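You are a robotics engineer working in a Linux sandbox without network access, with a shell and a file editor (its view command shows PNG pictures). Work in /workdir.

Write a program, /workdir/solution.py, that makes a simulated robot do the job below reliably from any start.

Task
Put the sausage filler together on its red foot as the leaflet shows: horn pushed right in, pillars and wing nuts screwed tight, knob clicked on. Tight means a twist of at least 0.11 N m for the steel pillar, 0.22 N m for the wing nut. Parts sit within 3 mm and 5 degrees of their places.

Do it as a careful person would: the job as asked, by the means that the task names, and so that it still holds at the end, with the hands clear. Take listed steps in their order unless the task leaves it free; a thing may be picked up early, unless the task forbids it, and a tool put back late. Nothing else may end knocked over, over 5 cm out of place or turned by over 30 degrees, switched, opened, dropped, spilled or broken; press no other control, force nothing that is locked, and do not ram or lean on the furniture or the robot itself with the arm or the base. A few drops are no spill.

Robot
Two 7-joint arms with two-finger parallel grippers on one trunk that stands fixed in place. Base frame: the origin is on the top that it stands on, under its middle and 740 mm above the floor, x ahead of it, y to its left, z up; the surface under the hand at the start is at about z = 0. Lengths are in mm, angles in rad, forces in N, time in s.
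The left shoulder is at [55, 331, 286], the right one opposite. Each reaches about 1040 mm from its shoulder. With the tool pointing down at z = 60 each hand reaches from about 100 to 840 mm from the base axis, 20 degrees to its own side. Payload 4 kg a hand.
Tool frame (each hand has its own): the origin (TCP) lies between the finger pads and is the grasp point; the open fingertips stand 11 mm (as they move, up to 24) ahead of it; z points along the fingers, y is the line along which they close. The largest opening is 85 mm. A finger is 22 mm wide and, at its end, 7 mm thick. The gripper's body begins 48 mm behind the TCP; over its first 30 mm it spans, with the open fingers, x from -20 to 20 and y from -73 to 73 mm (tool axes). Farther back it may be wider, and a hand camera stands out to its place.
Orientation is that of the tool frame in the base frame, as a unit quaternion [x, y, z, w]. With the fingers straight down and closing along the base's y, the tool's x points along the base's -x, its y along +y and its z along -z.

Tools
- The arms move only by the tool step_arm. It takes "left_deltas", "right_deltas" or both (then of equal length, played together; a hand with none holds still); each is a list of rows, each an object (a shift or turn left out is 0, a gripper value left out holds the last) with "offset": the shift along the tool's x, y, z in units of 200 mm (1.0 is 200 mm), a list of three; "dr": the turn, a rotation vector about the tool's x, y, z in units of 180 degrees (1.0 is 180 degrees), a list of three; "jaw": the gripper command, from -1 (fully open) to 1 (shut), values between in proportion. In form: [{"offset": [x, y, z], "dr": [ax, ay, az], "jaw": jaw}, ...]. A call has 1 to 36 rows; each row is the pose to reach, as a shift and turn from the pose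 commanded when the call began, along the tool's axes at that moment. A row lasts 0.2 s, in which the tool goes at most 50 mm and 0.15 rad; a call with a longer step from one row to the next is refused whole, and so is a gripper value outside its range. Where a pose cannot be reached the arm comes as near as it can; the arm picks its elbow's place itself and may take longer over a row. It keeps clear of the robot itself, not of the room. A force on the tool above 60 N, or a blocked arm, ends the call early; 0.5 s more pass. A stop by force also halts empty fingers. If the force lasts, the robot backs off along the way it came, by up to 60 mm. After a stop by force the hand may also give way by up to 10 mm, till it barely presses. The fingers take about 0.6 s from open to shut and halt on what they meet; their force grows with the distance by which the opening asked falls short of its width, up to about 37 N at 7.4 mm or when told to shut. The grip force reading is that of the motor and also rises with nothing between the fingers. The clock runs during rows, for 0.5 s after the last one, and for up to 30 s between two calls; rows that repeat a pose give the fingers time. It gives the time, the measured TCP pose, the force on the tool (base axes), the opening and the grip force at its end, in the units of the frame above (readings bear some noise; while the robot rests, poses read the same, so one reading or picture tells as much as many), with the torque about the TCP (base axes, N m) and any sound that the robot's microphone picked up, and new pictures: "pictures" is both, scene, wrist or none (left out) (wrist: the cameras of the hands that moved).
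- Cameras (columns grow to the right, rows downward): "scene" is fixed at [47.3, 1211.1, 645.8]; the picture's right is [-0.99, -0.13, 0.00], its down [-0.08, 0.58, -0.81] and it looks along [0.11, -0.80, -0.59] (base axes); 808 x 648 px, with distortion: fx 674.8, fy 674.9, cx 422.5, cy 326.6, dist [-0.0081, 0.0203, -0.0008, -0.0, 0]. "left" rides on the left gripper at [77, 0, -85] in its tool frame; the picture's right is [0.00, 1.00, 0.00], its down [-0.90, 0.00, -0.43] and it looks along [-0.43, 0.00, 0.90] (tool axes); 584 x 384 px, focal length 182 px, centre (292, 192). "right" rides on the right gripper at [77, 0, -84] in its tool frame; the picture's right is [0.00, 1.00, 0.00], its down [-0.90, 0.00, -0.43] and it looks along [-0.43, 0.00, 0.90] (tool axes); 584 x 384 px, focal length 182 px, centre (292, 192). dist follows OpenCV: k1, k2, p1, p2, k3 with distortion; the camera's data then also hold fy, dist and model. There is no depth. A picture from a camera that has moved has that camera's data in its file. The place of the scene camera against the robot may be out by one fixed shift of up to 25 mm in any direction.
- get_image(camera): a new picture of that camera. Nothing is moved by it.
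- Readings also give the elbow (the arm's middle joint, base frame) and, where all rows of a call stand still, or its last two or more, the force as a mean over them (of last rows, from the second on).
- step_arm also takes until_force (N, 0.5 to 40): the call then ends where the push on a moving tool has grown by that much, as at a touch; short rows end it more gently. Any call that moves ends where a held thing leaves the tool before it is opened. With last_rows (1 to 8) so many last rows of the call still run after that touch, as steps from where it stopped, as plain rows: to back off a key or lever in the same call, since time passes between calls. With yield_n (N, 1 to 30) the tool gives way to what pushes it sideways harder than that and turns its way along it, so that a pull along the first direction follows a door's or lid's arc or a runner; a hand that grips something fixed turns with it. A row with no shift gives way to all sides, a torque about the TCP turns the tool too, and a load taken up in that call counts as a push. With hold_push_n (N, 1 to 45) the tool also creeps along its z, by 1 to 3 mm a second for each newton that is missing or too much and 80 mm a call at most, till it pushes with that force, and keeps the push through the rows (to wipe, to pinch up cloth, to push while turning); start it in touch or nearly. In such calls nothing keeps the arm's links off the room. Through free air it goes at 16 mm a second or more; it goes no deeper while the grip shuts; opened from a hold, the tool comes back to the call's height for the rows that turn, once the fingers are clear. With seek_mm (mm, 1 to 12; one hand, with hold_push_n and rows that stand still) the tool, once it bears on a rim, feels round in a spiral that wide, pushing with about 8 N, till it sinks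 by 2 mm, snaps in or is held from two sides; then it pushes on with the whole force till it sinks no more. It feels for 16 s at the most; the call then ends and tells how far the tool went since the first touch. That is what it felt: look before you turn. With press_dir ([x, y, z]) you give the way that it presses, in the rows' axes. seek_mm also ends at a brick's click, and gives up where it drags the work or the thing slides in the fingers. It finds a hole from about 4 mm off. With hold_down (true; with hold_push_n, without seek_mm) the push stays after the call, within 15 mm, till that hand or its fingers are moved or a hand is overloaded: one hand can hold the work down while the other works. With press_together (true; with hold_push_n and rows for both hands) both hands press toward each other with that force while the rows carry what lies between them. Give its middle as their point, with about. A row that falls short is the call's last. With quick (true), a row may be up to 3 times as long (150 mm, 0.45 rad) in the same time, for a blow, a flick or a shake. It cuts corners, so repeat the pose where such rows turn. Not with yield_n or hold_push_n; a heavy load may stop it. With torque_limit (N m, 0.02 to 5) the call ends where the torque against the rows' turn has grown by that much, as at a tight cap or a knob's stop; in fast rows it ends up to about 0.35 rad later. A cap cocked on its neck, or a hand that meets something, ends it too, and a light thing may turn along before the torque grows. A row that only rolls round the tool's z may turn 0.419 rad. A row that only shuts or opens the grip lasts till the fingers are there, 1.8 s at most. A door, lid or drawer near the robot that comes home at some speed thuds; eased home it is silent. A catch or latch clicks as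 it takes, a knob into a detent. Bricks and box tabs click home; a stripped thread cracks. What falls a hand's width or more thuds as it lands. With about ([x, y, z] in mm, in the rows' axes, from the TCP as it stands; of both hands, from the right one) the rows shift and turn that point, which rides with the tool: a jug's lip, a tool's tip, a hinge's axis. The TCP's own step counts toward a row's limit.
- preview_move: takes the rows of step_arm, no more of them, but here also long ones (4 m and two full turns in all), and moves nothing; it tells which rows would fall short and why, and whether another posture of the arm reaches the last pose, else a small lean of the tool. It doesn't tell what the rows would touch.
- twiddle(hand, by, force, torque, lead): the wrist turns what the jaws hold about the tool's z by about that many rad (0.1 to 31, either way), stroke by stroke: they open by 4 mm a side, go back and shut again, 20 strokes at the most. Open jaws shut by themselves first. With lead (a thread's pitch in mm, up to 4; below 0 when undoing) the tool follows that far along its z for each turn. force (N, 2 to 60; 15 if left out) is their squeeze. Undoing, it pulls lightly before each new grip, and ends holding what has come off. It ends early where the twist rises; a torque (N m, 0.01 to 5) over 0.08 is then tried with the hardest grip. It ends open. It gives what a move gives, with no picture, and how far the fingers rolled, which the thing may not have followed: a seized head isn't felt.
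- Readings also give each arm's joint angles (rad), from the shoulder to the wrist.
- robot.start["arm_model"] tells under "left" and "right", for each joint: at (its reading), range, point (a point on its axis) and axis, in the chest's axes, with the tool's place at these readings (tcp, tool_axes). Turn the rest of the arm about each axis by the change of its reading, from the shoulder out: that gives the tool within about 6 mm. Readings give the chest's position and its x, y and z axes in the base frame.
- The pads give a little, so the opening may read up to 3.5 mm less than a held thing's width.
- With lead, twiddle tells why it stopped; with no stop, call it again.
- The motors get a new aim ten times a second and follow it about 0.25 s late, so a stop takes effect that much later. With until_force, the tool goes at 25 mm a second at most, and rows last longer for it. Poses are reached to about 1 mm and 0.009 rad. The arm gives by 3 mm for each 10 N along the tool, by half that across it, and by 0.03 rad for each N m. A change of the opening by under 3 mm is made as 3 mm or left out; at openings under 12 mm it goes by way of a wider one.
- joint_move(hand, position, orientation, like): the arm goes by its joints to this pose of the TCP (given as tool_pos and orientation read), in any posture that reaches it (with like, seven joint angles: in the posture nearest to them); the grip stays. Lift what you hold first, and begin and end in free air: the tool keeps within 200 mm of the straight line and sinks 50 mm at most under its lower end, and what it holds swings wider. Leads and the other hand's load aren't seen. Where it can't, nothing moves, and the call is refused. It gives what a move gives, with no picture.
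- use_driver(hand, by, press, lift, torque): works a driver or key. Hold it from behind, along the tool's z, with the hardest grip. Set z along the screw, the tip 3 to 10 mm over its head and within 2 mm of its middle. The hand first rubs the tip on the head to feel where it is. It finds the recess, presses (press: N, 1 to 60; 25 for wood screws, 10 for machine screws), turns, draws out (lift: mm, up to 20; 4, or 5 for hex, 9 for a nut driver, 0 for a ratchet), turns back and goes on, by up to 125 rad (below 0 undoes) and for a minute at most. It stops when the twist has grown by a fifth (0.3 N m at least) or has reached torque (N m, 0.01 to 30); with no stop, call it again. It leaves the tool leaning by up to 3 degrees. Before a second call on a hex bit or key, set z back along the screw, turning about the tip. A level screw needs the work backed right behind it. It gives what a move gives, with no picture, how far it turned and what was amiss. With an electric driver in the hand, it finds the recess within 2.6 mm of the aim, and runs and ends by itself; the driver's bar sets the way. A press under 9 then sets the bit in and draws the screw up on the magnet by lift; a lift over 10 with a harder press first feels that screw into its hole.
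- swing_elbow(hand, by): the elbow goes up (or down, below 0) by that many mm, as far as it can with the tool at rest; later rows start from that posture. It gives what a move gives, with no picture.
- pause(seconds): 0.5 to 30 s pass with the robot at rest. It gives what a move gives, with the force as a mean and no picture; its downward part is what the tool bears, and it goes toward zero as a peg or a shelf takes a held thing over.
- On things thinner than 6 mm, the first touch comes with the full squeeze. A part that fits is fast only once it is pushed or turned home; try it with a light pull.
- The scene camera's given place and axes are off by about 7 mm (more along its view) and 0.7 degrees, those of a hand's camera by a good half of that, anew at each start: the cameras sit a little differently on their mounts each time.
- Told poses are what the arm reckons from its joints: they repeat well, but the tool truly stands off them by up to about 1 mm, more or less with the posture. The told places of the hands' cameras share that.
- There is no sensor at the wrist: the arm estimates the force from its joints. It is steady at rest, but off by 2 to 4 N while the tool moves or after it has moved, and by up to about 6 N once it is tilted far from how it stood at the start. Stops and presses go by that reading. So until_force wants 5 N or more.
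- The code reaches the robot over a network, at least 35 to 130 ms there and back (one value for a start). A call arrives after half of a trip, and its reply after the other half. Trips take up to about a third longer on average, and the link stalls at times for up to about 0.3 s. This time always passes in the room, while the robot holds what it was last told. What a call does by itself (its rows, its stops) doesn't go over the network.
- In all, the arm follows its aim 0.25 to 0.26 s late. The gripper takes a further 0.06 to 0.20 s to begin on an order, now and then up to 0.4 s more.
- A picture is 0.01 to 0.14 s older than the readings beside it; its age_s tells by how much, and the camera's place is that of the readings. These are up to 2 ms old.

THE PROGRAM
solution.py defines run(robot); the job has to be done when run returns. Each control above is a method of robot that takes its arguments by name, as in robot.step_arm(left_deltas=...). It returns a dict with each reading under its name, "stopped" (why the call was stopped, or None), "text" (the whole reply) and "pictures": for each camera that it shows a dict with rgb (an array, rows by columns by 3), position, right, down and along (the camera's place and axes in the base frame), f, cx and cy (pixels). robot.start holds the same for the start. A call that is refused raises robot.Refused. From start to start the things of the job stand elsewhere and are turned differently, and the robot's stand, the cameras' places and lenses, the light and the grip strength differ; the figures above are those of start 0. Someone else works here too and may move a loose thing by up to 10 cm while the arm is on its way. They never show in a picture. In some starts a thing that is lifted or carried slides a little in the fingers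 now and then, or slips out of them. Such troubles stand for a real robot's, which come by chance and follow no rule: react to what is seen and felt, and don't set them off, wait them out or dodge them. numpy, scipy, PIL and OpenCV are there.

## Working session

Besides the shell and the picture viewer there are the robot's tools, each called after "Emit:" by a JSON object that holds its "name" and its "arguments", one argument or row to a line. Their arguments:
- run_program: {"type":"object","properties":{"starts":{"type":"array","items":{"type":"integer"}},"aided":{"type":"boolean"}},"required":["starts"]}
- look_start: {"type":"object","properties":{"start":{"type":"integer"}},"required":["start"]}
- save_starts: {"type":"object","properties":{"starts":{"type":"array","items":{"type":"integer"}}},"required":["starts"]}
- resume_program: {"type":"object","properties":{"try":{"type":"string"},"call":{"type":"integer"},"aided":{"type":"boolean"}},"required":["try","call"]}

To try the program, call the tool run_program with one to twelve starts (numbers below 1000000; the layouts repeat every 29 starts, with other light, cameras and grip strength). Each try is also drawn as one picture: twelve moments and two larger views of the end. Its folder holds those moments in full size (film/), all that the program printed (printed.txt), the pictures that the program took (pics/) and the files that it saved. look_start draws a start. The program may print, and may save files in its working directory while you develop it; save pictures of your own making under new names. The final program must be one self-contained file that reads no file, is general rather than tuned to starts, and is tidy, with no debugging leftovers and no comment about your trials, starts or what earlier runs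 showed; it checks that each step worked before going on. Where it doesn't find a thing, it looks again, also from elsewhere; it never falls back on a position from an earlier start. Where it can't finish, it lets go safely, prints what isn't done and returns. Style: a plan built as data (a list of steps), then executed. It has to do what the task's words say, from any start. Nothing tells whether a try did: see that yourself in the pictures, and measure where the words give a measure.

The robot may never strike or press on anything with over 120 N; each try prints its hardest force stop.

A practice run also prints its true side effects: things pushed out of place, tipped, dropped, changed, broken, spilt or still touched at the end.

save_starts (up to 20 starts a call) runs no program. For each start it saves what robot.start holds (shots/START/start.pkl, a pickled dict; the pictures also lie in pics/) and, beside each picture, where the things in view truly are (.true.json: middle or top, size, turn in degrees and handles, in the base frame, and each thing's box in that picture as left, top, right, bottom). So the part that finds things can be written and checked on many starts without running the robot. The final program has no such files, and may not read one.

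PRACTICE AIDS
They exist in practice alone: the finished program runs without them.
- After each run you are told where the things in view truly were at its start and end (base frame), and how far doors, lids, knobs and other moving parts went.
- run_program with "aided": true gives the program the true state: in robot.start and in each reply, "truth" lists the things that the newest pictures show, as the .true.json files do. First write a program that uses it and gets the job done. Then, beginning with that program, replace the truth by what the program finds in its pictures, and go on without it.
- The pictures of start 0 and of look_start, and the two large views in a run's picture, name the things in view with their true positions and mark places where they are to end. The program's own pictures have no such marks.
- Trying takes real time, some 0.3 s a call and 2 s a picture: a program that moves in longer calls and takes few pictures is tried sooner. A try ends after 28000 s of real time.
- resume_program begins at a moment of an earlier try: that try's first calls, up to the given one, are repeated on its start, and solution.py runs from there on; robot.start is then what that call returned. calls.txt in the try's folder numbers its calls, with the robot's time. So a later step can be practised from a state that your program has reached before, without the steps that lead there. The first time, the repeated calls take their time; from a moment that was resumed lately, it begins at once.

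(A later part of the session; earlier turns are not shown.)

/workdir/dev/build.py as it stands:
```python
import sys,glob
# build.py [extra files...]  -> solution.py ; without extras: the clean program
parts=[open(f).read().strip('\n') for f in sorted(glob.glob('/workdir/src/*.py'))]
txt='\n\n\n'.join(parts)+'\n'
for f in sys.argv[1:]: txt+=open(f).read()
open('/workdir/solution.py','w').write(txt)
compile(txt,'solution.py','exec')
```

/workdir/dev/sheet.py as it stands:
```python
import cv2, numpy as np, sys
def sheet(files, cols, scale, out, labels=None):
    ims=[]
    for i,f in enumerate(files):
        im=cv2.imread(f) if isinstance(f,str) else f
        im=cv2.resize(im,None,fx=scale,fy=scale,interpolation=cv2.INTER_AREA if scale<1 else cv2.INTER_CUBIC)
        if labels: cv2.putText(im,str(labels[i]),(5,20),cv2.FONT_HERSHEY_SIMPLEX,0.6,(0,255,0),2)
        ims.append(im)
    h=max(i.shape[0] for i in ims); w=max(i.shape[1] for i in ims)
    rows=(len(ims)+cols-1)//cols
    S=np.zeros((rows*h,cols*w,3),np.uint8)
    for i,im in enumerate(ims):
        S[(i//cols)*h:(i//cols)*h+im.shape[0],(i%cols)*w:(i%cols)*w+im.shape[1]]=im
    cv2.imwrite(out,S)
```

```bash
cd /workdir && cat src/70_job.py
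```

```text
# ------------------------------------------------------------------ moving about

OVER_TABLE, OVER_PARTS = 55.0, 178.0
HELD_FAST = np.array([2, 0.3, 0.4, 0.005, 0.03, 0.02])
HELD_LOOSELY = np.array([5, 0.3, 5, 0.005, 0.2, 0.02])


@dataclass
class Cargo:
    """A part in the fingers, with its pose in the tool's axes."""

    part: Part
    grip: Grip
    held: Pose


class Hands:
    """Looks, takes and carries, with one arm at a time while the other waits at the side."""

    def __init__(self, rig, bench):
        self.rig, self.bench = rig, bench
        self.arm = self.cargo = None
        self.feet = {}

    def free_level(self, poses, floor):
        """The lowest height at which the hand and what it holds clear the floor and all things at these poses."""
        points = hand_points(WIDEST)
        if self.cargo:
            points = np.vstack([points, self.cargo.held.apply(self.cargo.part.kind.shape.edges[:, :3])])
        room = self.bench.room(self.cargo and self.cargo.part)
        lack = max(max(room.overlap(placed, 20) + 25, floor - placed[:, 2].min())
                   for placed in (pose.apply(points) for pose in poses))
        return min(HIGH + 20, poses[0].p[2] + lack)

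    def fly_over(self, goal):
        """Go to the pose, or as low over it as is free: with a part low, with an empty hand above all loose parts."""
        arm = self.arm
        level = self.free_level(arm.way(arm.pose.at_height(HIGH - 70), goal.at_height(HIGH - 70)),
                                OVER_TABLE if self.cargo else OVER_PARTS)
        start = min(level + arm.sag, HIGH + 20)
        if arm.pose.p[2] < start - 5:
            arm.move(arm.pose.at_height(start))
        if not self.cargo and arm.opening < WIDEST - 2:
            arm.grip(WIDEST)
        arm.swing(goal.at_height(max(level, goal.p[2])))

    def descend(self, goal):
        """Go straight down to the pose, on guard for a touch."""
        if self.arm.feel(goal.moved(4 * Z), 9, pace=5):
            raise Trouble(f"something is in the way at {self.arm.pose.p.round()}")
        self.arm.move(goal)

    def park(self):
        arm = self.arm
        self.fly_over(arm.perch(arm.shoulder + 430 * heading(0.95 * arm.outward)).moved(40 * Z))

    def use(self, arm):
        if self.arm not in (None, arm):
            self.park()
        self.arm = arm

    def sweep(self, arm, shift):
        """Pictures from a zigzag along this arm's half of the table."""
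        self.use(arm)
        views = []
        for k, y in enumerate(np.arange(-30, 900, 60)):
            go = arm.move if k % 5 else self.fly_over
            go(Pose(np.array([310 + shift + 25 * (-1) ** k, arm.outward * y, HIGH + 10]),
                    pointing_down(arm.outward * PI / 2, -max(0, y - 600) / 600)))
            views.append(arm.look())
        return views

    def circle(self, arm, point):
        """Pictures from four sides, with the hand as low over the point as is safe."""
        self.use(arm)
        poses = [arm.perch(point, roll) for roll in (-2.3, -0.8, 0.8, 2.3)]
        level, views = self.free_level(poses, OVER_PARTS), []
        for pose in poses:
            self.fly_over(pose.at_height(level))
            views.append(arm.look())
        return views

    def glance(self, *parts):
        """See that these parts, and the tall ones near the hand, still stand where they did."""
        view = self.arm.look()
        for part in self.bench.loose():
            corners, before = part.pose.apply(part.kind.shape.corners), part.middle
            tall = corners[:, 2].max() > 40 and part.distance(view.tool.p) < 180 and view.shows(corners).mean() > 0.9
            if tall or part in parts:
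                self.bench.confirm(part, [view])
                if part.lost or part.distance(before) > 8:
                    raise Trouble(f"the {part.kind.name} is not where it was")

    def take(self, move):
        arm, part, pinch = move.arm, move.part, move.grip.pinch
        self.use(arm)
        self.fly_over(move.start @ move.grip.tool)
        part.pose = move.start
        self.glance(part)
        arm.move((part.pose @ move.grip.tool).at_height(arm.pose.p[2]), move.grip.opening)
        self.descend((part.pose @ move.grip.tool).moved(45 * Z))
        self.glance(part)
        self.descend(part.pose @ move.grip.tool)
        arm.grip(pinch.squeeze)
        if abs(arm.opening - pinch.width) > 3:
            raise Trouble(f"the grip on the {part.kind.name} reads {arm.opening} mm")
        meant, actual = move.grip.tool.inverse(), arm.pose.inverse() @ part.pose
        slide = (actual.apply(pinch.point) - meant.apply(pinch.point)) * (1, 0, 1)
        held = meant.nudged(np.r_[slide, turn_of(actual.R @ meant.R.T) * Y], np.array(pinch.point))
        self.cargo = Cargo(part, move.grip, held)

    def holds(self):
        return self.cargo and self.arm.opening > self.cargo.grip.pinch.squeeze + 1.2

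    def see_cargo(self):
        """Find how the part sits in the fingers, in which it may have slid; tells whether it shows."""
        view, cargo = self.arm.look(), self.cargo
        guesses = [(0, HELD_FAST)] + [(drop, HELD_LOOSELY) for drop in (0, 5, 10)]
        fits = [fit(cargo.part.kind.shape, (view.tool @ cargo.held).moved(-drop * Z), [view], spread,
                    (4, 3, 2, 1.5, 1.5), view.tool.R, cargo.grip.pinch.point) for drop, spread in guesses]
        best = max(fits, key=lambda found: found.support * (1.5 if found is fits[0] else 1))
        if best.support < SEEN:
            return False
        cargo.held = view.tool.inverse() @ best.pose
        return True

    def carry_over(self, pose):
        self.fly_over(pose.moved(20 * Z) @ self.cargo.held.inverse())
        if not self.holds():
            raise Trouble("the fingers are empty")

    def let_go(self, pose):
        self.arm.grip(self.cargo.grip.opening)
        self.cargo.part.pose, self.cargo = pose, None

    def set_down(self, pose):
        """Lower the part till it touches, and let go."""
        self.carry_over(pose)
        early = self.arm.feel(pose.moved(16 * Z) @ self.cargo.held.inverse(), 9, pace=5)
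        if not early:
            self.see_cargo()
            self.arm.feel(pose.moved(-30 * Z) @ self.cargo.held.inverse(), 5)
        self.let_go(pose)
        if early:
            raise Trouble("the part touched down too soon")


# ------------------------------------------------------------------ fitting

PITCH, CATCH_TURN = 1.25, 3.0
ATTEMPTS = 8
HOPS = ([(0, 0, yaw) for yaw in (0.012, -0.012)]
        + ring_of(1.2, 6) + ring_of(2.3, 10)
        + [(0, 0, yaw) for yaw in (0.024, -0.024)] + ring_of(3.4, 14))
ON_SEAT = np.array([1.5, 1.5, 3, 0.03, 0.03, 0.3])


class Job(Hands):
    def __init__(self, robot, plan):
        rig = Rig(robot)
        shoulders = [arm.shoulder for arm in rig.arms]
        super().__init__(rig, Bench([step.kind for step in plan], rig.readings["chest position"], shoulders))
        self.plan, self.planner, self.doubts = plan, None, []

    def get_bearings(self):
        """Find the foot, true up the hands' cameras on it, find the parts and chart all else."""
        bench, foot = self.bench, self.bench.foot
        for self.arm in reversed(self.rig.arms):
            self.park()
        for shift in (0, -40, 40):
            sweeps = {arm: self.sweep(arm, shift) for arm in self.rig.arms}
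            views = sum(sweeps.values(), [])
            bench.search(Overview(views, (310, 0), (200, 760)), [foot])
            if not foot.lost:
                break
        else:
            raise Trouble("the foot is not to be seen")
        bench.chart(sweeps.values())
        for arm in reversed(self.rig.arms):
            if foot.distance(arm.shoulder) < 700:
                near = [view for view in sweeps[arm] if foot.distance(view.camera().p) < 200]
                foot.pose = self.feet[arm] = fit(FOOT, foot.pose, self.circle(arm, foot.pose.p) + near, ON_TABLE,
                                                 (12, 8, 6, 4, 3, 2, 1.5, 1.5), lens=arm.lens).pose
        bench.search(self.kit_overview(views), bench.parts)
        bench.chart(sweeps.values())
        assembly = [(KINDS[step.kind].shape, foot.pose @ step.seat.moved(k * step.entry * step.out))
                    for step in self.plan for k in (0, 1)]
        self.planner = Planner(bench, list(self.feet), assembly)

    def kit_overview(self, views):
        foot = self.bench.foot
        return Overview([view for view in views if foot.distance(view.camera().p) < 620], (280, foot.pose.p[1]), (300, 450))

    def look_round(self, point):
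        """Check the things near the point, and look there for those that are lost."""
        arm = min(self.feet, key=lambda arm: length((arm.perch(point).p - point)[:2]) + 20 * (arm is not self.arm))
        views = self.circle(arm, point)
        for part in self.bench.known():
            if not part.fitted and part is not self.bench.foot and part.distance(point) < 150:
                self.bench.confirm(part, views)
        self.bench.search(Overview(views, point, (230, 230)), self.bench.parts, fallen=True, likely=LIKELY_CLOSE_UP)

    def recover(self):
        """After trouble: put down what the hand holds, and look where things have gone."""
        place = self.arm.pose.p
        if self.holds():
            self.see_cargo()
            self.set_down(self.planner.spot_for(self.arm, self.cargo))
        elif self.cargo:
            self.cargo.part.lost = True
            self.let_go(self.arm.pose @ self.cargo.held)
        else:
            self.arm.grip(max(self.arm.opening, min(self.arm.opening + 12, 40)))
        self.look_round(place)
        for part in self.bench.parts:
            if part.lost and part.pose and part.distance(place) > 100:
                self.look_round(part.middle)
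            part.pose = None if part.lost else part.pose

    def find(self, name):
        """Make sure that a loose part of this kind is known, if need be by sweeping the table anew."""
        for shift in (-40, 40, None):
            if any(part.kind.name == name for part in self.bench.loose()):
                return
            if shift:
                views = sum((self.sweep(arm, shift) for arm in self.feet), [])
                self.bench.search(Overview(views, (300, self.bench.foot.pose.p[1]), (360, 700)), self.bench.parts, fallen=True)
        raise Trouble(f"no loose {name} is to be seen")

    def insert(self, step, seat):
        """Feel the part into its seat, and step aside a little wherever it catches."""
        arm, out, across = self.arm, self.feet[self.arm].R @ step.out, self.feet[self.arm].R[:, 1]
        self.carry_over(seat.moved(step.entry * out))
        self.descend(seat.moved(step.entry * out + 14 * Z) @ self.cargo.held.inverse())
        if not self.see_cargo():
            raise Trouble(f"the {step.kind} does not show in the fingers")
        to_tool = self.cargo.held.inverse()
        if step.threaded and -to_tool.R[2, 2] < np.cos(0.1):
            raise Trouble(f"the {step.kind} sits askew in the fingers")
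        aim, centre, gap, hops, rim = seat, seat, step.entry, iter(HOPS), 0
        for lift in (8, 4):
            arm.move(aim.moved(gap * out + lift * Z) @ to_tool)
        while True:
            arm.move(aim.moved(gap * out) @ to_tool)
            arm.feel(aim.moved(-3 * out) @ to_tool, step.force)
            short = ((arm.pose @ self.cargo.held).p - seat.p) @ out
            rim = max(rim, short)
            if short < max(step.proud, rim - 2.5) and self.catch_thread() if step.threaded else short < step.proud:
                return
            if short < gap - 15:
                centre, hops, rim = aim, iter(HOPS), short
            gap, hop = max(rim, step.proud) + 4, next(hops, None)
            arm.move(arm.pose.moved(((step.entry if hop is None else gap) + 4 - short) * out))
            if hop is None:
                raise Trouble(f"the {step.kind} does not go in")
            aim = centre.nudged(np.r_[hop[0] * across + hop[1] * np.cross(across, out), hop[2] * out])
            arm.move(aim.moved((gap + 4) * out) @ to_tool)

    def catch_thread(self):
        """Give the part its first half turn under a light push; tells whether it then holds a pull."""
        arm, foot_of_part = self.arm, self.cargo.held.p
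        arm.play(line(arm.pose, arm.pose.nudged(np.r_[0, 0, 0, -CATCH_TURN * Z], foot_of_part), about=foot_of_part), hold_push_n=8)
        pressed = arm.pose
        arm.feel(pressed.moved(7 * Z), 18, pace=1.5)
        return arm.pose.p[2] < pressed.p[2] + 1.0

    def tighten_pillar(self, part, grip):
        self.arm.move(Pose((part.pose @ grip.tool).p + 3 * Z, pointing_down(self.arm.pose.yaw)))
        for _ in range(5):
            reply = self.rig.call("twiddle", hand=self.arm.side, by=28, force=20, torque=0.3, lead=PITCH)
            if "rose to the torque" in reply["text"] and reply["fingers rolled"] < 0.06:
                return
        raise Trouble("the pillar does not come tight")

    def tighten_nut(self, part, grip):
        """Half turns with a wide new grip for each, till the wings force the fingers apart, which takes 0.4 N m."""
        arm = self.arm
        for stroke in range(14):
            arm.grip(48)
            arm.spin(PI)
            arm.move(Pose((part.pose @ grip.tool).p + max(0, 5 - stroke * PITCH / 2) * Z, pointing_down(arm.pose.yaw)))
            arm.grip(0)
            snug, halfway, wary = arm.opening, arm.pose.yaw - PI / 2, stroke > 7
            if abs(snug - grip.pinch.width) > 2:
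                raise Trouble("the wings are not between the fingers")
            for _ in range(30):
                left = PI / 2 + wrap(arm.pose.yaw - halfway)
                if left < 0.06:
                    break
                wary |= arm.spin(-0.12 if wary else -left, torque_limit=0.45)
                if arm.opening > snug + 0.8:
                    part.pose = upright(*part.pose.p, arm.pose.yaw)
                    return arm.grip(grip.opening)
        raise Trouble("the wing nut does not come tight")

    def press_ring(self, part, _):
        """Push it down the spigot with a fingertip on either side."""
        arm = self.arm
        easiest = arm.perch(part.pose.p).yaw
        slanting = easiest + wrap(self.feet[arm].yaw + PI / 4 - easiest, PI / 2)
        for yaw, force in ((slanting, 8), (slanting + PI / 2, 12), (slanting, 16)):
            down = Pose(part.pose.apply(RING.corners.max(0) * Z) + fingertip(55) * Z, pointing_down(yaw))
            self.fly_over(down)
            arm.move(down.at_height(arm.pose.p[2]), 55)
            self.descend(down.moved(28 * Z))
            arm.feel(down.moved(-8 * Z), force)
            if arm.pose.p[2] < down.p[2] - 4:
                raise Trouble("the ring is not to be felt on the spigot")
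            if arm.pose.p[2] < down.p[2] + 2:
                return
        raise Trouble("the ring does not go down the spigot")

    def press_knob(self, part, _):
        arm = self.arm
        over = Pose(part.pose.apply(KNOB.corners.max(0) * Z) + (fingertip(0) + 5) * Z, pointing_down(arm.pose.yaw))
        arm.move(arm.pose.at_height(over.p[2] + 20))
        arm.move(over.moved(20 * Z), 0)
        self.descend(over)
        for push in (12, 24, 36, 45):
            arm.play([arm.pose] * 6, hold_push_n=push)
            if self.rig.snaps:
                return
        raise Trouble("the knob does not click")

    def shows_in_place(self, part):
        """Whether the part is seen where it belongs, from more sides if the first picture leaves doubt."""
        arm = self.arm
        arm.move(arm.pose.at_height(max(arm.pose.p[2] + 30, self.free_level([arm.pose], 0))))
        arm.grip(WIDEST)
        spread = ON_SEAT * (1, 1, 1, 1, 1, not part.kind.is_round(part.pose))
        for look in (lambda: [arm.look()], lambda: self.circle(arm, part.middle)):
            seen = fit(part.kind.shape, part.pose, look(), spread, about=part.kind.shape.middle, screens=self.bench.screens(part))
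            if seen.support > SEEN and length(seen.pose.apply(part.kind.shape.middle) - part.middle) < 4:
                return True
        return False

    def follow_up(self, part, doubt):
        """After a failed check: fit the part anew if it lies on the table, else leave it and note the doubt."""
        seat = part.pose
        part.fitted, part.lost = False, True
        self.look_round(seat.p)
        if not part.lost:
            raise Trouble(f"the {part.kind.name} has fallen off")
        part.pose, part.fitted, part.lost = seat, True, False
        self.doubts.append(str(doubt))

    def carry_out(self, step):
        """Make the next move for this step; tells whether it was the one that fits the part."""
        self.find(step.kind)
        move = self.planner.next_move(step)
        self.planner.setbacks[move.part, move.arm, id(move.grip)] += 0.5
        self.rig.snaps = 0
        self.take(move)
        if not move.fits:
            self.set_down(move.end)
            return False
        seat = self.feet[self.arm] @ self.bench.foot.pose.inverse() @ move.end
        self.insert(step, seat)
        self.let_go(upright(*seat.p, (self.arm.pose @ self.cargo.held).yaw))
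        move.part.fitted = True
        try:
            if step.secure:
                step.secure(self, move.part, move.grip)
            if not self.shows_in_place(move.part):
                raise Trouble(f"the {step.kind} does not show in its place")
        except Trouble as doubt:
            self.follow_up(move.part, doubt)
        return True

    def do(self, step):
        troubles, upset = 0, False
        for _ in range(3 * ATTEMPTS):
            try:
                if upset:
                    self.recover()
                    upset = False
                if self.carry_out(step):
                    return
            except Trouble as trouble:
                print(f"{step.kind}: {trouble}")
                troubles, upset = troubles + 1, True
                if troubles == ATTEMPTS:
                    break
        raise Trouble(f"the {step.kind} could not be fitted")

    def withdraw(self):
        """Put down whatever the hand still holds, and take it out of the way."""
        with suppress(Trouble):
            if self.holds():
                self.set_down(self.planner.spot_for(self.arm, self.cargo))
        with suppress(Trouble):
            if self.holds():
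                self.arm.feel(self.arm.pose.at_height(0), 5, pace=5)
                self.let_go(self.arm.pose @ self.cargo.held)
        with suppress(Trouble):
            if self.arm:
                self.park()
```

```bash
cd /workdir && for f in spy.py x4.py x5.py go.sh st.py rv.py log.py sub.py bench3.py t3.py; do echo "=== $f"; cat dev/$f; done
```

```text
=== spy.py


# ---- dev only ----
import pickle as _pk, time as _tm
class Spy:
    def __init__(s,robot):
        s._r=robot; s.start=robot.start; s.Refused=robot.Refused; s.n=0; s.truth=robot.start.get('truth'); s.log=open('spy.txt','w'); s.t0=_tm.time()
        _pk.dump(robot.start,open('start.pkl','wb'))
    def __getattr__(s,name):
        f=getattr(s._r,name)
        def g(**kw):
            s.n+=1
            try: r=f(**kw)
            except s.Refused as e:
                print(s.n,name,'REFUSED',e,file=s.log,flush=True); raise
            if r.get('truth'): s.truth=r['truth']
            h=kw.get('hand') or kw.get('camera') or ('left' if 'left_deltas' in kw else 'right')
            std=('t:','left_','right_','chest','truth')
            extra=' | '.join(l for l in r['text'].split('\n') if not l.startswith(std) and 'joints allow' not in l)
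            opts={k:(len(v) if k.endswith('deltas') else v) for k,v in kw.items()}
            rd=' '.join(f"{k}={r.get(h+'_'+kk)}" for k,kk in (('p','tool_pos'),('F','ft_force'),('T','wrist_torque'),('w','width'),('g','gripper_force'))) if h+'_tool_pos' in r else ''
            q=r.get(h+'_joint angles')
            print(s.n,r.get('t'),name,opts,rd,'q='+','.join(f'{x:.2f}' for x in q) if q else '',extra,file=s.log,flush=True)
            if r.get('pictures'): _pk.dump(r,open(f'r{s.n:04d}.pkl','wb'))
            return r
        return g
def say(*a):
    print(*a); print('   #',*a,file=_SPY.log,flush=True)
np.set_printoptions(precision=2,suppress=True,linewidth=200)
=== x4.py

NAME={'red foot':'foot','pillar block':'block','white filling horn':'horn','steel pillar':'pillar','orange seal ring':'ring','steel barrel':'barrel','white piston':'piston','red crossbar':'crossbar','wing nut':'nut','rubber buffer':'buffer','wooden push knob':'knob'}
def note(*a): print('   #',*a,file=_SPY.log,flush=True)
def vs_truth(name,pose):
    sh=KINDS[name].shape; m=pose.apply(sh.middle)
    T=[t for t in _SPY.truth or [] if NAME.get(t['name'])==name]
    if not T: return 'no truth'
    t=min(T,key=lambda t:length(m-t['centre']))
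    return f"err {m-t['centre']} yaw {np.degrees(pose.yaw):.1f}/{t['yaw']} tilt {np.degrees(np.arccos(min(1,pose.R[2,2]))):.1f}/{t.get('tilt')} z0 {t.get('foot_top_z')}"
_fit=fit; _quiet=[0]
def fit(shape,pose,views,*a,**k):
    f=_fit(shape,pose,views,*a,**k)
    if not _quiet[0]:
        name=[n for n,kd in KINDS.items() if kd.shape is shape][0]
        note('fit',name,f'n={len(views)} sup={f.support:.2f} moved',f.pose.apply(shape.middle)-pose.apply(shape.middle),vs_truth(name,f.pose))
    return f
def _wrap(cls,name,before=None,after=None):
    g=getattr(cls,name)
    def h(self,*a,**k):
        note('>',name,before(self,*a,**k) if before else '')
        r=g(self,*a,**k)
        if after: note('<',name,after(self,r,*a))
        return r
    setattr(cls,name,h)
_ex=Bench.examine; _S=[]
def _e(self,sg,*a):
    r=_ex(self,sg,*a); _S.append((r.part.kind.name,round(float(r.rating),2),round(float(sg.rating),2),*r.part.middle.round().astype(int).tolist())); return r
Bench.examine=_e
_search=Bench.search
def _s(self,ov,parts,**k):
    lost=[p for p in parts if p.lost]; _quiet[0]=1; _search(self,ov,parts,**k); _quiet[0]=0
    for n in {s[0] for s in _S}: note('sightings',n,sorted([s[1:] for s in _S if s[0]==n])[::-1][:4])
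    _S.clear()
    for p in lost: note('search',p.kind.name,'LOST' if p.lost else (p.middle.round(),vs_truth(p.kind.name,p.pose)))
Bench.search=_s
_conf=Bench.confirm
def _c(self,part,views):
    before=part.middle; _quiet[0]=1; _conf(self,part,views); _quiet[0]=0
    note('confirm',part.kind.name,f'n={len(views)}','LOST' if part.lost else f'sup={support(part.kind.shape,part.pose,views,self.screens(part)):.2f} moved {part.middle-before}',vs_truth(part.kind.name,part.pose))
Bench.confirm=_c
_wrap(Hands,'take',lambda s,m:f'{m.part.kind.name} {m.arm.side} tilt {np.degrees(m.grip.tilt):.0f} fits {m.fits} {m.start.p}->{m.end.p}')
for _n in ('carry_over','set_down','let_go','circle','see_cargo'): _wrap(Hands,_n)
for _n in ('insert','recover','look_round','shows_in_place'): _wrap(Job,_n)
_wrap(Job,'catch_thread',after=lambda s,r:r)
_feel=Arm.feel
def _f(self,goal,force,pace=2.0):
    r=_feel(self,goal,force,pace); c=_JOB.cargo
    note('feel',r,'short',self.pose.p-goal.p,(self.pose@c.held).p if c else ''); return r
Arm.feel=_f
_init=Job.__init__
def _i(self,*a):
    global _JOB
    _JOB=self; _init(self,*a)
Job.__init__=_i
def _state():
    b=_JOB.bench
    return dict(parts=[(p.pose and tuple(p.pose),p.lost,p.fitted) for p in b.parts],others=b.others.heights,area=b.kit_area.points,
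        lens=[(a.lens.error,[(tuple(t),tuple(c)) for t,c in a.lens.sightings]) for a in _JOB.rig.arms],feet={a.side:tuple(p) for a,p in _JOB.feet.items()},arm=_JOB.arm.side)
_do=Job.do; _k=[0]
def _d(self,step):
    k=[i for i,s in enumerate(PLAN) if s is step][0]
    st=_state(); st['others']=st['others'].astype(np.float16); _pk.dump(st,open(f'state{k}.pkl','wb')); note('=========== STEP',k,step.kind,'at spy call',_SPY.n)
    _do(self,step)
Job.do=_d
_print=print
def print(*a,**k):
    _print(*a,**k)
    if 'file' not in k: _print('   ##',*a,file=_SPY.log,flush=True)
_run=run
def run(robot):
    global _SPY
    _SPY=Spy(robot)
    if RESUME:
        d,k=RESUME; st=_pk.load(open(f'{d}/state{k}.pkl','rb')) if isinstance(d,str) else d
        _SPY.start.setdefault('arm_model',_pk.load(open(f'{d}/start.pkl','rb'))['arm_model'])
        def gb(job):
            b=job.bench
            for p,(pose,p.lost,p.fitted) in zip(b.parts,st['parts']): p.pose=pose and Pose(*pose)
            b.others=Room(st['others'].astype(np.float32)); b.kit_area=Delaunay(st['area'])
            for a,(e,s) in zip(job.rig.arms,st['lens']):
                a.lens.error=e
                for t,c in s: a.lens.note(Pose(*t),Pose(*c))
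                if a.side in st['feet']: job.feet[a]=Pose(*st['feet'][a.side])
                if a.side==st['arm']: job.arm=a
            job.planner=Planner(b,list(job.feet),[(KINDS[s.kind].shape,b.foot.pose@s.seat.moved(j*s.entry*s.out)) for s in PLAN for j in (0,1)])
            do=job.do; job.do=lambda step: None if [i for i,s in enumerate(PLAN) if s is step][0]<k else do(step)
        Job.get_bearings=gb
    _run(_SPY)
RESUME=None
=== x5.py

# ---- dev only: let go of parts in mid-air, to practise finding them again ----
_rng=np.random.default_rng(); _dropped=set(); _cur=[None]
_do5=Job.do
def _d5(self,step):
    _cur[0]=[i for i,s in enumerate(PLAN) if s is step][0]
    try: _do5(self,step)
    except Trouble as e:
        if not DROPS: raise
        print('FAILED',e); _nofit.append(1); self.withdraw()
Job.do=_d5
_nofit=[]
_cy=Job.carry_out
def _cy5(self,step):
    if _nofit and _cur[0] in _dropped:
        self.find(step.kind); m=self.planner.next_move(step)
        if m.fits: note('NOFIT ok',vs_truth(step.kind,m.part.pose)); m.part.fitted=True; return True
    return _cy(self,step)
Job.carry_out=_cy5
if DROPS: PLAN[7:9]=[s._replace(secure=None) for s in PLAN[7:9]]
_co=Hands.carry_over
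def _c5(self,pose):
    k=_cur[0]
    if k in DROPS and k not in _dropped:
        _dropped.add(k); arm=self.arm; goal=pose.moved(20*Z)@self.cargo.held.inverse()
        level=self.free_level(arm.way(arm.pose.at_height(HIGH-70),goal.at_height(HIGH-70)),OVER_TABLE)
        if _rng.random()<0.35:
            z=_rng.uniform(arm.pose.p[2]+15,level); poses=line(arm.pose,arm.pose.at_height(z)); after=[poses[-1].moved(20*j*Z) for j in (1,2,3)]
        else:
            arm.move(arm.pose.at_height(level)); d=(goal.p-arm.pose.p)*(1,1,0); u=d/length(d); n=max(0,length(d)-150)*_rng.uniform(0,1)
            poses=line(arm.pose,arm.pose.moved(n*u),30); after=[poses[-1].moved(15*j*u) for j in (1,2,3)]
        key=f'{arm.side}_deltas'; pinch=self.cargo.grip.pinch
        note('DROP',self.cargo.part.kind.name,(poses[-1]@self.cargo.held).p)
        self.rig.call('step_arm',**{key:arm.rows(poses)[key]+arm.rows(after,pinch.width+12)[key]})
        arm.grip(pinch.squeeze); raise Trouble('test drop')
    _co(self,pose)
Hands.carry_over=_c5
_lr=Job.look_round
def _l5(self,point):
    _lr(self,point)
    for t in _SPY.truth:
        n=NAME.get(t['name'])
        if n and n==PLAN[_cur[0]].kind: note('truth',t)
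Job.look_round=_l5
=== go.sh
#!/bin/bash
# [DROPS=0,1] go.sh            -> harness build; go.sh RUN STEP -> resume build, prints the call number
cd /workdir
echo "DROPS=[$DROPS]" > dev/out/resume.py
if [ -n "$1" ]; then d=$(ls -d /workdir/runs/${1/:/_start}*); echo "RESUME=('$d',$2)" >> dev/out/resume.py; basename $d; grep "STEP $2 " $d/spy.txt; fi
python3 dev/build.py dev/spy.py dev/x4.py dev/out/resume.py dev/x5.py
=== st.py
from lib import *
class _R:
    Refused=KeyError
def job_at(run,k):
    d=run_dir(run); r=_R(); r.start=pickle.load(open(d+'/start.pkl','rb')); job=Job(r,PLAN); b=job.bench; st=pickle.load(open(f'{d}/state{k}.pkl','rb'))
    for p,(pose,p.lost,p.fitted) in zip(b.parts,st['parts']): p.pose=pose and Pose(*pose)
    b.others=Room(st['others'].astype(np.float32)); b.kit_area=Delaunay(st['area'])
    for a in job.rig.arms:
        if a.side in st['feet']: job.feet[a]=Pose(*st['feet'][a.side])
    job.planner=Planner(b,list(job.feet),[(KINDS[s.kind].shape,b.foot.pose@s.seat.moved(j*s.entry*s.out)) for s in PLAN for j in (0,1)])
    return job
def mapimg(job,xs=(-50,620),half=450,z=1):
    R=job.bench.room(extra=job.bench.posts).heights; y=int(job.bench.foot.pose.p[1]); ys=(y-half,y+half)
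    h=R[int((xs[0]+300)/2):int((xs[1]+300)/2),int((ys[0]+1300)/2):int((ys[1]+1300)/2)][::-1,::-1]
    im=cv2.applyColorMap(np.clip(h*1.2+20,0,255).astype(np.uint8),cv2.COLORMAP_JET); im[h<0]=40
    for x in range(0,750,100): cv2.putText(im,str(x),(0,int((xs[1]-x)/2)),0,0.35,(255,255,255))
    for y in range(-900,1000,100): cv2.putText(im,str(y),(int((ys[1]-y)/2)-8,12),0,0.35,(255,255,255))
    return im
def why(job,part):
    pl=job.planner; room=job.bench.room(part,extra=job.bench.posts); rows=[]
    for arm,g in product(pl.arms,grips(part.kind,pl.play)):
        for pose in part.kind.alike(part.pose):
            t=pose@g.tool
            if is_feasible(t):
                pts=t.apply(reach_points(g))
                if pts[:,2].min()>1: rows.append((arm.side[0],part.kind.pinches.index(g.pinch),round(np.degrees(g.tilt)),round(arm.slack(t),2),round(room.overlap(pts,2)),round(pl.effort(arm,g,pose,room),1)))
    return rows
=== rv.py
from lib import *
NAME={'pillar block':'block','white filling horn':'horn','steel pillar':'pillar','orange seal ring':'ring','steel barrel':'barrel','white piston':'piston','red crossbar':'crossbar','wing nut':'nut','rubber buffer':'buffer','wooden push knob':'knob'}
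import re
def view_at(n,k):
    d=run_dir(n); r=reply(n,k); side,p=list(r['pictures'].items())[0]
    st=pickle.load(open(sorted(glob.glob(d+'/state*.pkl'))[-1],'rb')); e,s=st['lens'][side=='right']
    lens=Lens(); lens.error=e
    for t,c in s: lens.note(Pose(*t),Pose(*c))
    w=85
    for l in open(d+'/spy.txt'):
        m=re.match(r'(\d+) .* w=([\d.]+)',l)
        if m and int(m.group(1))<k: w=float(m.group(2))
    cam=Pose(np.array(p['position'],float),Rotation.from_matrix(np.c_[p['right'],p['down'],p['along']]).as_matrix())
    return View(p,lens,cam.moved(-lens.offset)@lens.mount.inverse(),w),r.get('truth')
def true_pose(T,name,near=None):
    ts=[t for t in T if NAME.get(t['name'])==name]; t=ts[0] if near is None else min(ts,key=lambda t:length(np.subtract(t['centre'][:2],near)))
    yaw=np.radians(t['yaw']+90*(name in('horn','pillar'))); sh=KINDS[name].shape; p=upright(0,0,0,yaw)
    return p.moved(t['centre']-p.apply(sh.middle))
=== log.py
import sys,glob,re
def rd(a):
    n,_,s=a.partition(':'); return glob.glob(f'/workdir/runs/{int(n):03d}_start{s or chr(42)}')[0]
d=rd(sys.argv[1])
L=open(d+'/spy.txt').read().split('\n')
a,b=(int(sys.argv[2]),int(sys.argv[3])) if len(sys.argv)>3 else (0,10**9)
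mode=sys.argv[4] if len(sys.argv)>4 else 'all'
k=0
for l in L:
    m=re.match(r'(\d+) ',l)
    if m: k=int(m.group(1))
    if not a<=k<=b: continue
    if m and (mode=='notes' or ('get_image' in l)): continue
    l=l.replace('step_arm ','').replace("'left_deltas'",'L').replace("'right_deltas'",'R').replace("'",'').replace(', ',',').replace('np.float64','')
    l=re.sub(r'position: \[.*?\],like.*?\}','}',l); l=re.sub(r' +',' ',l)
    print((f'{k}' if not m else '')+l[:330])
=== sub.py
def sub(f,a,b,n=1):
    f='/workdir/'+f; s=open(f).read(); assert a in s,(f,a); open(f,'w').write(s.replace(a,b) if n==0 else s.replace(a,b,n))
=== bench3.py
from bench2 import *
def planner(job):
    b=job.bench; foot=b.foot
    arms=[a for a in job.rig.arms if foot.distance(a.shoulder)<700]
    assembly=[(KINDS[st.kind].shape,foot.pose@st.seat.moved(k*st.entry*st.out)) for st in PLAN for k in (0,1)]
    return Planner(b,arms,assembly)
def dry(job,pl,steps):
    out=[]
    for st in steps:
        for _ in range(5):
            try: m=pl.next_move(st)
            except Trouble as e: out.append(f'!!{st.kind}:{e}'); return out
            room=job.bench.room(m.part,extra=job.bench.posts)
            e1=pl.effort(m.arm,m.grip,m.start,room); e2=pl.effort(m.arm,m.grip,m.end,room,st if m.fits else None)
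            if not m.fits or e1>0.7 or e2>1.1: out.append(f"{'' if m.fits else 'SHIFT '}{m.part.kind.name}/{m.arm.side[0]}{round(np.degrees(m.grip.tilt)) or ''} {e1:.1f}+{e2:.1f}"+('' if m.fits else f' {m.start.p[:2].round()}->{m.end.p[:2].round()}'))
            m.part.pose=m.end; m.part.fitted=m.fits
            if m.fits: break
        else: out.append('!!loop'); return out
    return out
if __name__=='__main__':
  for s in STARTS[int(sys.argv[1]):int(sys.argv[2])]:
    job,TA,top=restore(s); pl=planner(job); t0=time.time()
    print(s%29,[a.side[0] for a in pl.arms],'; '.join(dry(job,pl,PLAN)),f't={time.time()-t0:.0f}',flush=True)
=== t3.py
from bench1 import *
for s in STARTS:
    V,T=load(s); vs=V['left']+V['right']; T=[t for t in T if t['name'] in NAME]
    job,=[mkjob(s)]; b=job.bench
    P,pts,TA,top=pickle.load(open(f'out/bench{s}.pkl','rb'))
    for part,(n,p) in zip(b.parts,P): part.pose,part.lost=Pose(*p),False
    for side in V:
        for t in T:
            if NAME[t['name']] in ('crossbar','piston','ring'):
                k=KINDS[NAME[t['name']]]; p=upright(*t['centre'][:2],0,np.radians(t['yaw'])); n=[v for v in V[side] if abs(v.camera().p[1]-p.p[1])<200]
                if len(n)>3: fit(k.shape,p,n,np.array([.3,.3,0,0,0,.01]),(3,3,2,1.5),lens=n[0].lens)
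    ov=job.kit_overview(vs); out=[]
    for part in b.parts[1:]:
        if part.kind.name not in sys.argv[1:]: continue
        S=sorted(ov.sightings(part.kind,[r for r in part.kind.rests if not r.tilt.any()]),key=lambda s:-s.rating)
        same=[p for p in b.parts if p.kind is part.kind]
        good=[x.rating for x in S if part.distance(x.pose.apply(part.kind.shape.middle))<5]
        bad=[(round(x.rating,2),x.pose.p[:2].round()) for x in S if not any(o.holds(Part(x.kind,x.pose).middle) or Part(x.kind,x.pose).holds(o.middle) for o in b.parts)]
        out.append(f'{part.kind.name} {max(good,default=0):.2f} vs {bad[:1]}')
    print(s%29,out,flush=True)
```

```bash
cd /workdir && python3 dev/build.py && cat dev/lib.py dev/bench1.py dev/bench2.py && python3 dev/log.py 44:72 165 186 | cut -c1-220 | head -60
```

```text
import sys,os,glob,pickle,json
exec(''.join(open(f).read()+'\n' for f in sorted(glob.glob('/workdir/src/*.py'))))
from sheet import sheet
np.set_printoptions(precision=2,suppress=True,linewidth=200)
def draw(v,sh,pose,size=60,zoom=5,centre=None,gamma=0.7,screens=(),extra=()):
    uv=v.outline(sh,pose,screens)[1]
    c=np.round(((uv.min(0)+uv.max(0))/2 if len(uv) else v.project(pose.p)) if centre is None else centre).astype(int); c=np.clip(c,0,[584,384])
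    im=cv2.copyMakeBorder(np.clip(v.image[...,::-1],0,255).astype(np.uint8),300,300,300,300,0)[c[1]+300-size:c[1]+300+size,c[0]+300-size:c[0]+300+size]
    im=cv2.resize((255*(im/255.)**gamma).astype(np.uint8),None,fx=zoom,fy=zoom,interpolation=cv2.INTER_CUBIC)
    for pts,col in [(uv,(0,255,0))]+[(v.outline(s,p)[1],(255,0,255)) for s,p in extra]:
        for u in (pts-c+size+0.5)*zoom-0.5: cv2.circle(im,tuple(int(x) for x in np.round(u*16)),12,col,-1,cv2.LINE_AA,4)
    return im
def run_dir(a):
    n,_,s=str(a).partition(':'); return glob.glob(f'/workdir/runs/{int(n):03d}_start{s or chr(42)}')[0]
def reply(n,k): return pickle.load(open(f'{run_dir(n)}/r{k:04d}.pkl','rb'))
def crop(n,k,box=(192,100,392,280),zoom=3,gamma=0.7):
    p=list(reply(n,k)['pictures'].values())[0]; im=p['rgb'][box[1]:box[3],box[0]:box[2],::-1]
    im=cv2.resize((255*(im/255.)**gamma).astype(np.uint8),None,fx=zoom,fy=zoom,interpolation=cv2.INTER_CUBIC)
    cv2.putText(im,str(k),(5,20),0,0.6,(0,255,0),2); return im
# offline: find parts + stereo from recorded surveys, cache result
from det2 import *
class Rb: pass
def mkjob(s):
    r=Rb(); r.start=pickle.load(open(DIRS[s]+'/start.pkl','rb')); return Job(r,PLAN)
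if __name__=='__main__':
  for s in STARTS[int(sys.argv[1]):int(sys.argv[2])]:
    t0=time.time(); V,T=load(s); vs=V['left']+V['right']; TA=T; T=[t for t in T if t['name'] in NAME]
    job=mkjob(s); b=job.bench
    b.search(Overview(vs,(310,0),(200,760)),[b.foot]); t1=time.time()
    for side in V:
        for t in T:
            if NAME[t['name']] in ('crossbar','piston','ring'):
                k=KINDS[NAME[t['name']]]; p=upright(*t['centre'][:2],0,np.radians(t['yaw'])); n=[v for v in V[side] if abs(v.camera().p[1]-p.p[1])<200]
                if len(n)>3: fit(k.shape,p,n,np.array([.3,.3,0,0,0,.01]),(3,3,2,1.5),lens=n[0].lens)
    b.confirm(b.foot,vs); t2=time.time()
    b.search(job.kit_overview(vs),b.parts); t3=time.time()
    pts=([relief(v,(a,c)) for sw in V.values() for a,v,c in zip(sw,sw[1:],sw[2:]) if b.foot.distance(v.camera().p)<620]); t4=time.time()
    bad=[]
    for p in b.parts[1:]:
        e=[length((p.middle-t['centre'])*(1,1,p.kind.name!='block')) for t in T if NAME[t['name']]==p.kind.name and not p.lost]
        if p.lost or (e and min(e)>3): bad.append((p.kind.name,None if p.lost else round(float(min(e)),1)))
    print(s,s%29,'foot',b.foot.pose.p[:2],round(b.foot.pose.yaw,2),'bad',bad,'t',np.diff([t0,t1,t2,t3,t4]).round(),len(pts),flush=True)
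    pickle.dump(([(p.kind.name,None if p.lost else tuple(p.pose)) for p in b.parts],pts,TA,ortho(vs,10)),open(f'out/bench{s}.pkl','wb'))
# offline: planner on cached benches
from bench1 import *
def restore(s):
    P,pts,TA,top=pickle.load(open(f'out/bench{s}.pkl','rb')); job=mkjob(s); b=job.bench
    for part,(n,p) in zip(b.parts,P): part.pose,part.lost=Pose(*p),False
    b.others=Room().with_points(pts).without([p.thing for p in b.known()],20).without(b.posts,45); b.kit_area=Delaunay(np.vstack([p.pose.apply(p.kind.shape.corners)[:,:2] for p in b.known()])); return job,TA,top
def mapimg(job,top):
    H=job.bench.room().heights; xs,ys=(-50,700),(-800,1050)
    h=H[int((xs[0]+300)/2):int((xs[1]+300)/2),int((ys[0]+1300)/2):int((ys[1]+1300)/2)][::-1,::-1]
    O=job.bench.others.heights[int((xs[0]+300)/2):int((xs[1]+300)/2),int((ys[0]+1300)/2):int((ys[1]+1300)/2)][::-1,::-1]
    im=top.copy(); col=cv2.applyColorMap(np.clip(O,0,255).astype(np.uint8),cv2.COLORMAP_JET); im[O>0]=(0.3*im+0.7*col)[O>0]
    c=int((1050-job.bench.foot.pose.p[1])/2); c=np.clip(c,290,925-290); return im[:,c-290:c+290]
if __name__=='__main__':
    ims=[mapimg(*restore(int(s))[::2]) for s in sys.argv[1:]]
    cv2.imwrite('out/a.png',np.vstack([np.hstack(ims[k:k+2]) for k in range(0,len(ims),2)]))
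165 378.0 {L: 1} p=[233.8,29.1,168.5] F=[-1.0,0.7,0.4] T=[-0.14,-0.14,0.17] w=29.7 g=0.1 q=1.09,0.27,0.06,2.04,-0.02,0.83,1.20 
166 # confirm pillar n=1 sup=0.41 moved [0.26 0.24 0. ] err [0.78 0.15 0.2 ] yaw 55.8/-94.0 tilt 0.0/0 z0 [16.0,161.0]
166 # confirm pillar n=1 sup=0.45 moved [ 0.22 -0.31 0. ] err [ 0.61 -1.36 0.2 ] yaw -6.8/-94.0 tilt 0.0/0 z0 [16.0,161.0]
167 380.9 {L: 9,until_force: 9} p=[234.9,30.5,127.7] F=[-0.1,1.2,0.1] T=[-0.08,-0.13,0.03] w=29.7 g=0.0 q=1.08,0.36,0.06,2.09,-0.03,0.70,1.17 
167 # feel False short [ 0.12 0.35 -0.25] 
168 381.6 {L: 1} p=[235.0,30.9,124.5] F=[-0.2,0.7,0.7] T=[-0.01,-0.16,0.18] w=29.7 g=0.0 q=1.08,0.36,0.06,2.10,-0.04,0.68,1.17 
169 382.6 {L: 1} p=[234.8,30.9,124.6] F=[-0.2,0.9,0.5] T=[-0.05,-0.01,0.17] w=16.8 g=30.6 q=1.10,0.36,0.07,2.10,-0.02,0.68,1.15 
169 # > insert 
170 384.7 {L: 4} p=[235.1,31.0,286.1] F=[0.2,0.6,-1.5] T=[-0.19,0.06,-0.1] w=16.8 g=30.8 q=1.08,0.12,0.04,1.80,0.00,1.22,1.13 
170 # DROP pillar [254.73 -27.66 177.5 ]
171 387.2 {L: 6} p=[269.1,-69.7,286.5] F=[-0.5,1.6,1.0] T=[-0.15,0.06,0.11] w=30.0 g=0.0 q=1.14,0.35,0.07,1.49,-0.02,1.29,1.10 heard: thud
172 388.4 {L: 1} p=[269.1,-69.7,286.4] F=[-0.6,1.7,1.0] T=[-0.17,0.05,0.11] w=0.0 g=24.6 q=1.14,0.35,0.07,1.49,-0.02,1.29,1.10 
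172 ## pillar: test drop
172 # > recover 
172 # > let_go 
173 389.6 {L: 1} p=[269.1,-69.7,286.4] F=[-0.5,1.7,1.0] T=[-0.18,0.07,0.09] w=30.0 g=0.1 q=1.14,0.35,0.07,1.49,-0.02,1.29,1.10 
173 # > look_round 
173 # > circle 
174 390.8 {L: 1} p=[269.1,-69.7,286.4] F=[-0.4,1.7,0.9] T=[-0.2,0.05,0.1] w=85.1 g=0.0 q=1.14,0.35,0.07,1.49,-0.02,1.29,1.10 
175 395.0 joint_move {hand: left,} p=[269.5,-69.4,189.0] F=[-0.7,1.0,0.1] T=[-0.06,0.02,0.08] w=85.1 g=0.1 q=1.10,0.45,0.02,1.67,-0.01,1.02,2.31 
177 400.2 joint_move {hand: left,} p=[269.3,-69.4,188.9] F=[-1.9,0.9,1.1] T=[-0.09,-0.19,0.07] w=85.1 g=0.0 q=1.09,0.45,0.00,1.67,-0.00,1.02,0.81 
179 405.7 joint_move {hand: left,} p=[268.8,-69.9,189.1] F=[-0.5,1.1,0.4] T=[-0.19,0.05,0.17] w=85.1 g=0.0 q=1.08,0.45,-0.01,1.67,0.00,1.01,-0.80 
181 410.9 joint_move {hand: left,} p=[269.0,-69.7,189.4] F=[-0.5,2.1,0.5] T=[-0.16,-0.1,0.07] w=85.1 g=0.1 q=1.08,0.45,-0.01,1.68,0.01,1.01,-2.30 
182 # confirm block n=4 sup=0.64 moved [0.11 0.91 0. ] err [ 1.54 -1.19 -5. ] yaw 177.0/-3.0 tilt 0.0/0 z0 [0.0,25.0]
182 # confirm pillar n=4 sup=0.48 moved [-0.52 1.93 0. ] err [ 1.09 -0.43 0.2 ] yaw -5.6/-93.0 tilt 0.0/0 z0 [16.0,161.0]
182 # confirm ring n=4 LOST err [15.92 31.37 0. ] yaw -0.0/155.0 tilt 0.0/0 z0 [0.0,8.0]
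182 # sightings pillar [(0.36,145,-3,9),(0.23,175,36,88),(0.22,175,36,88),(0.15,484,-48,7)]
182 # sightings ring [(0.15,166,-108,4),(0.03,163,39,4),(0.02,133,44,4),(0.02,84,-44,4)]
182 # search pillar (array([145., -3., 9.]),err [22.13 -2.53 -0.29] yaw -5.7/84.0 tilt 89.4/90 z0 [-5.0,23.0])
182 # search ring LOST
182 # truth {name: steel pillar,centre: [174.0,36.0,88.0],size: [19.0,20.0,144.0],yaw: -93.0,tilt: 0,foot_top_z: [16.0,161.0]}
182 # truth {name: steel pillar,centre: [123.0,0.0,9.0],size: [19.0,20.0,144.0],yaw: 84.0,tilt: 90,foot_top_z: [-5.0,23.0]}
182 # > take pillar left tilt 0 fits True [175.09 35.57 16. ]->[ 310.55 -191.81 30. ]
183 423.7 {L: 1} p=[269.1,-69.1,194.6] F=[-0.3,1.8,-0.5] T=[-0.25,-0.18,0.0] w=85.1 g=0.1 q=1.08,0.44,-0.01,1.67,0.01,1.03,-2.30 
184 436.9 joint_move {hand: left,} p=[174.9,35.4,194.0] F=[-0.1,0.1,1.2] T=[-0.13,0.0,0.1] w=85.1 g=0.0 q=1.18,0.17,-0.02,2.08,0.00,0.89,2.04 
185 # confirm pillar n=1 sup=0.44 moved [-0.47 0.04 0. ] err [ 0.62 -0.39 0.2 ] yaw -4.9/-93.0 tilt 0.0/0 z0 [16.0,161.0]
186 438.6 {L: 1} p=[174.6,35.8,194.7] F=[-0.9,1.4,-0.2] T=[-0.19,-0.07,0.03] w=30.4 g=0.1 q=1.17,0.17,-0.02,2.07,0.00,0.90,2.03 
```

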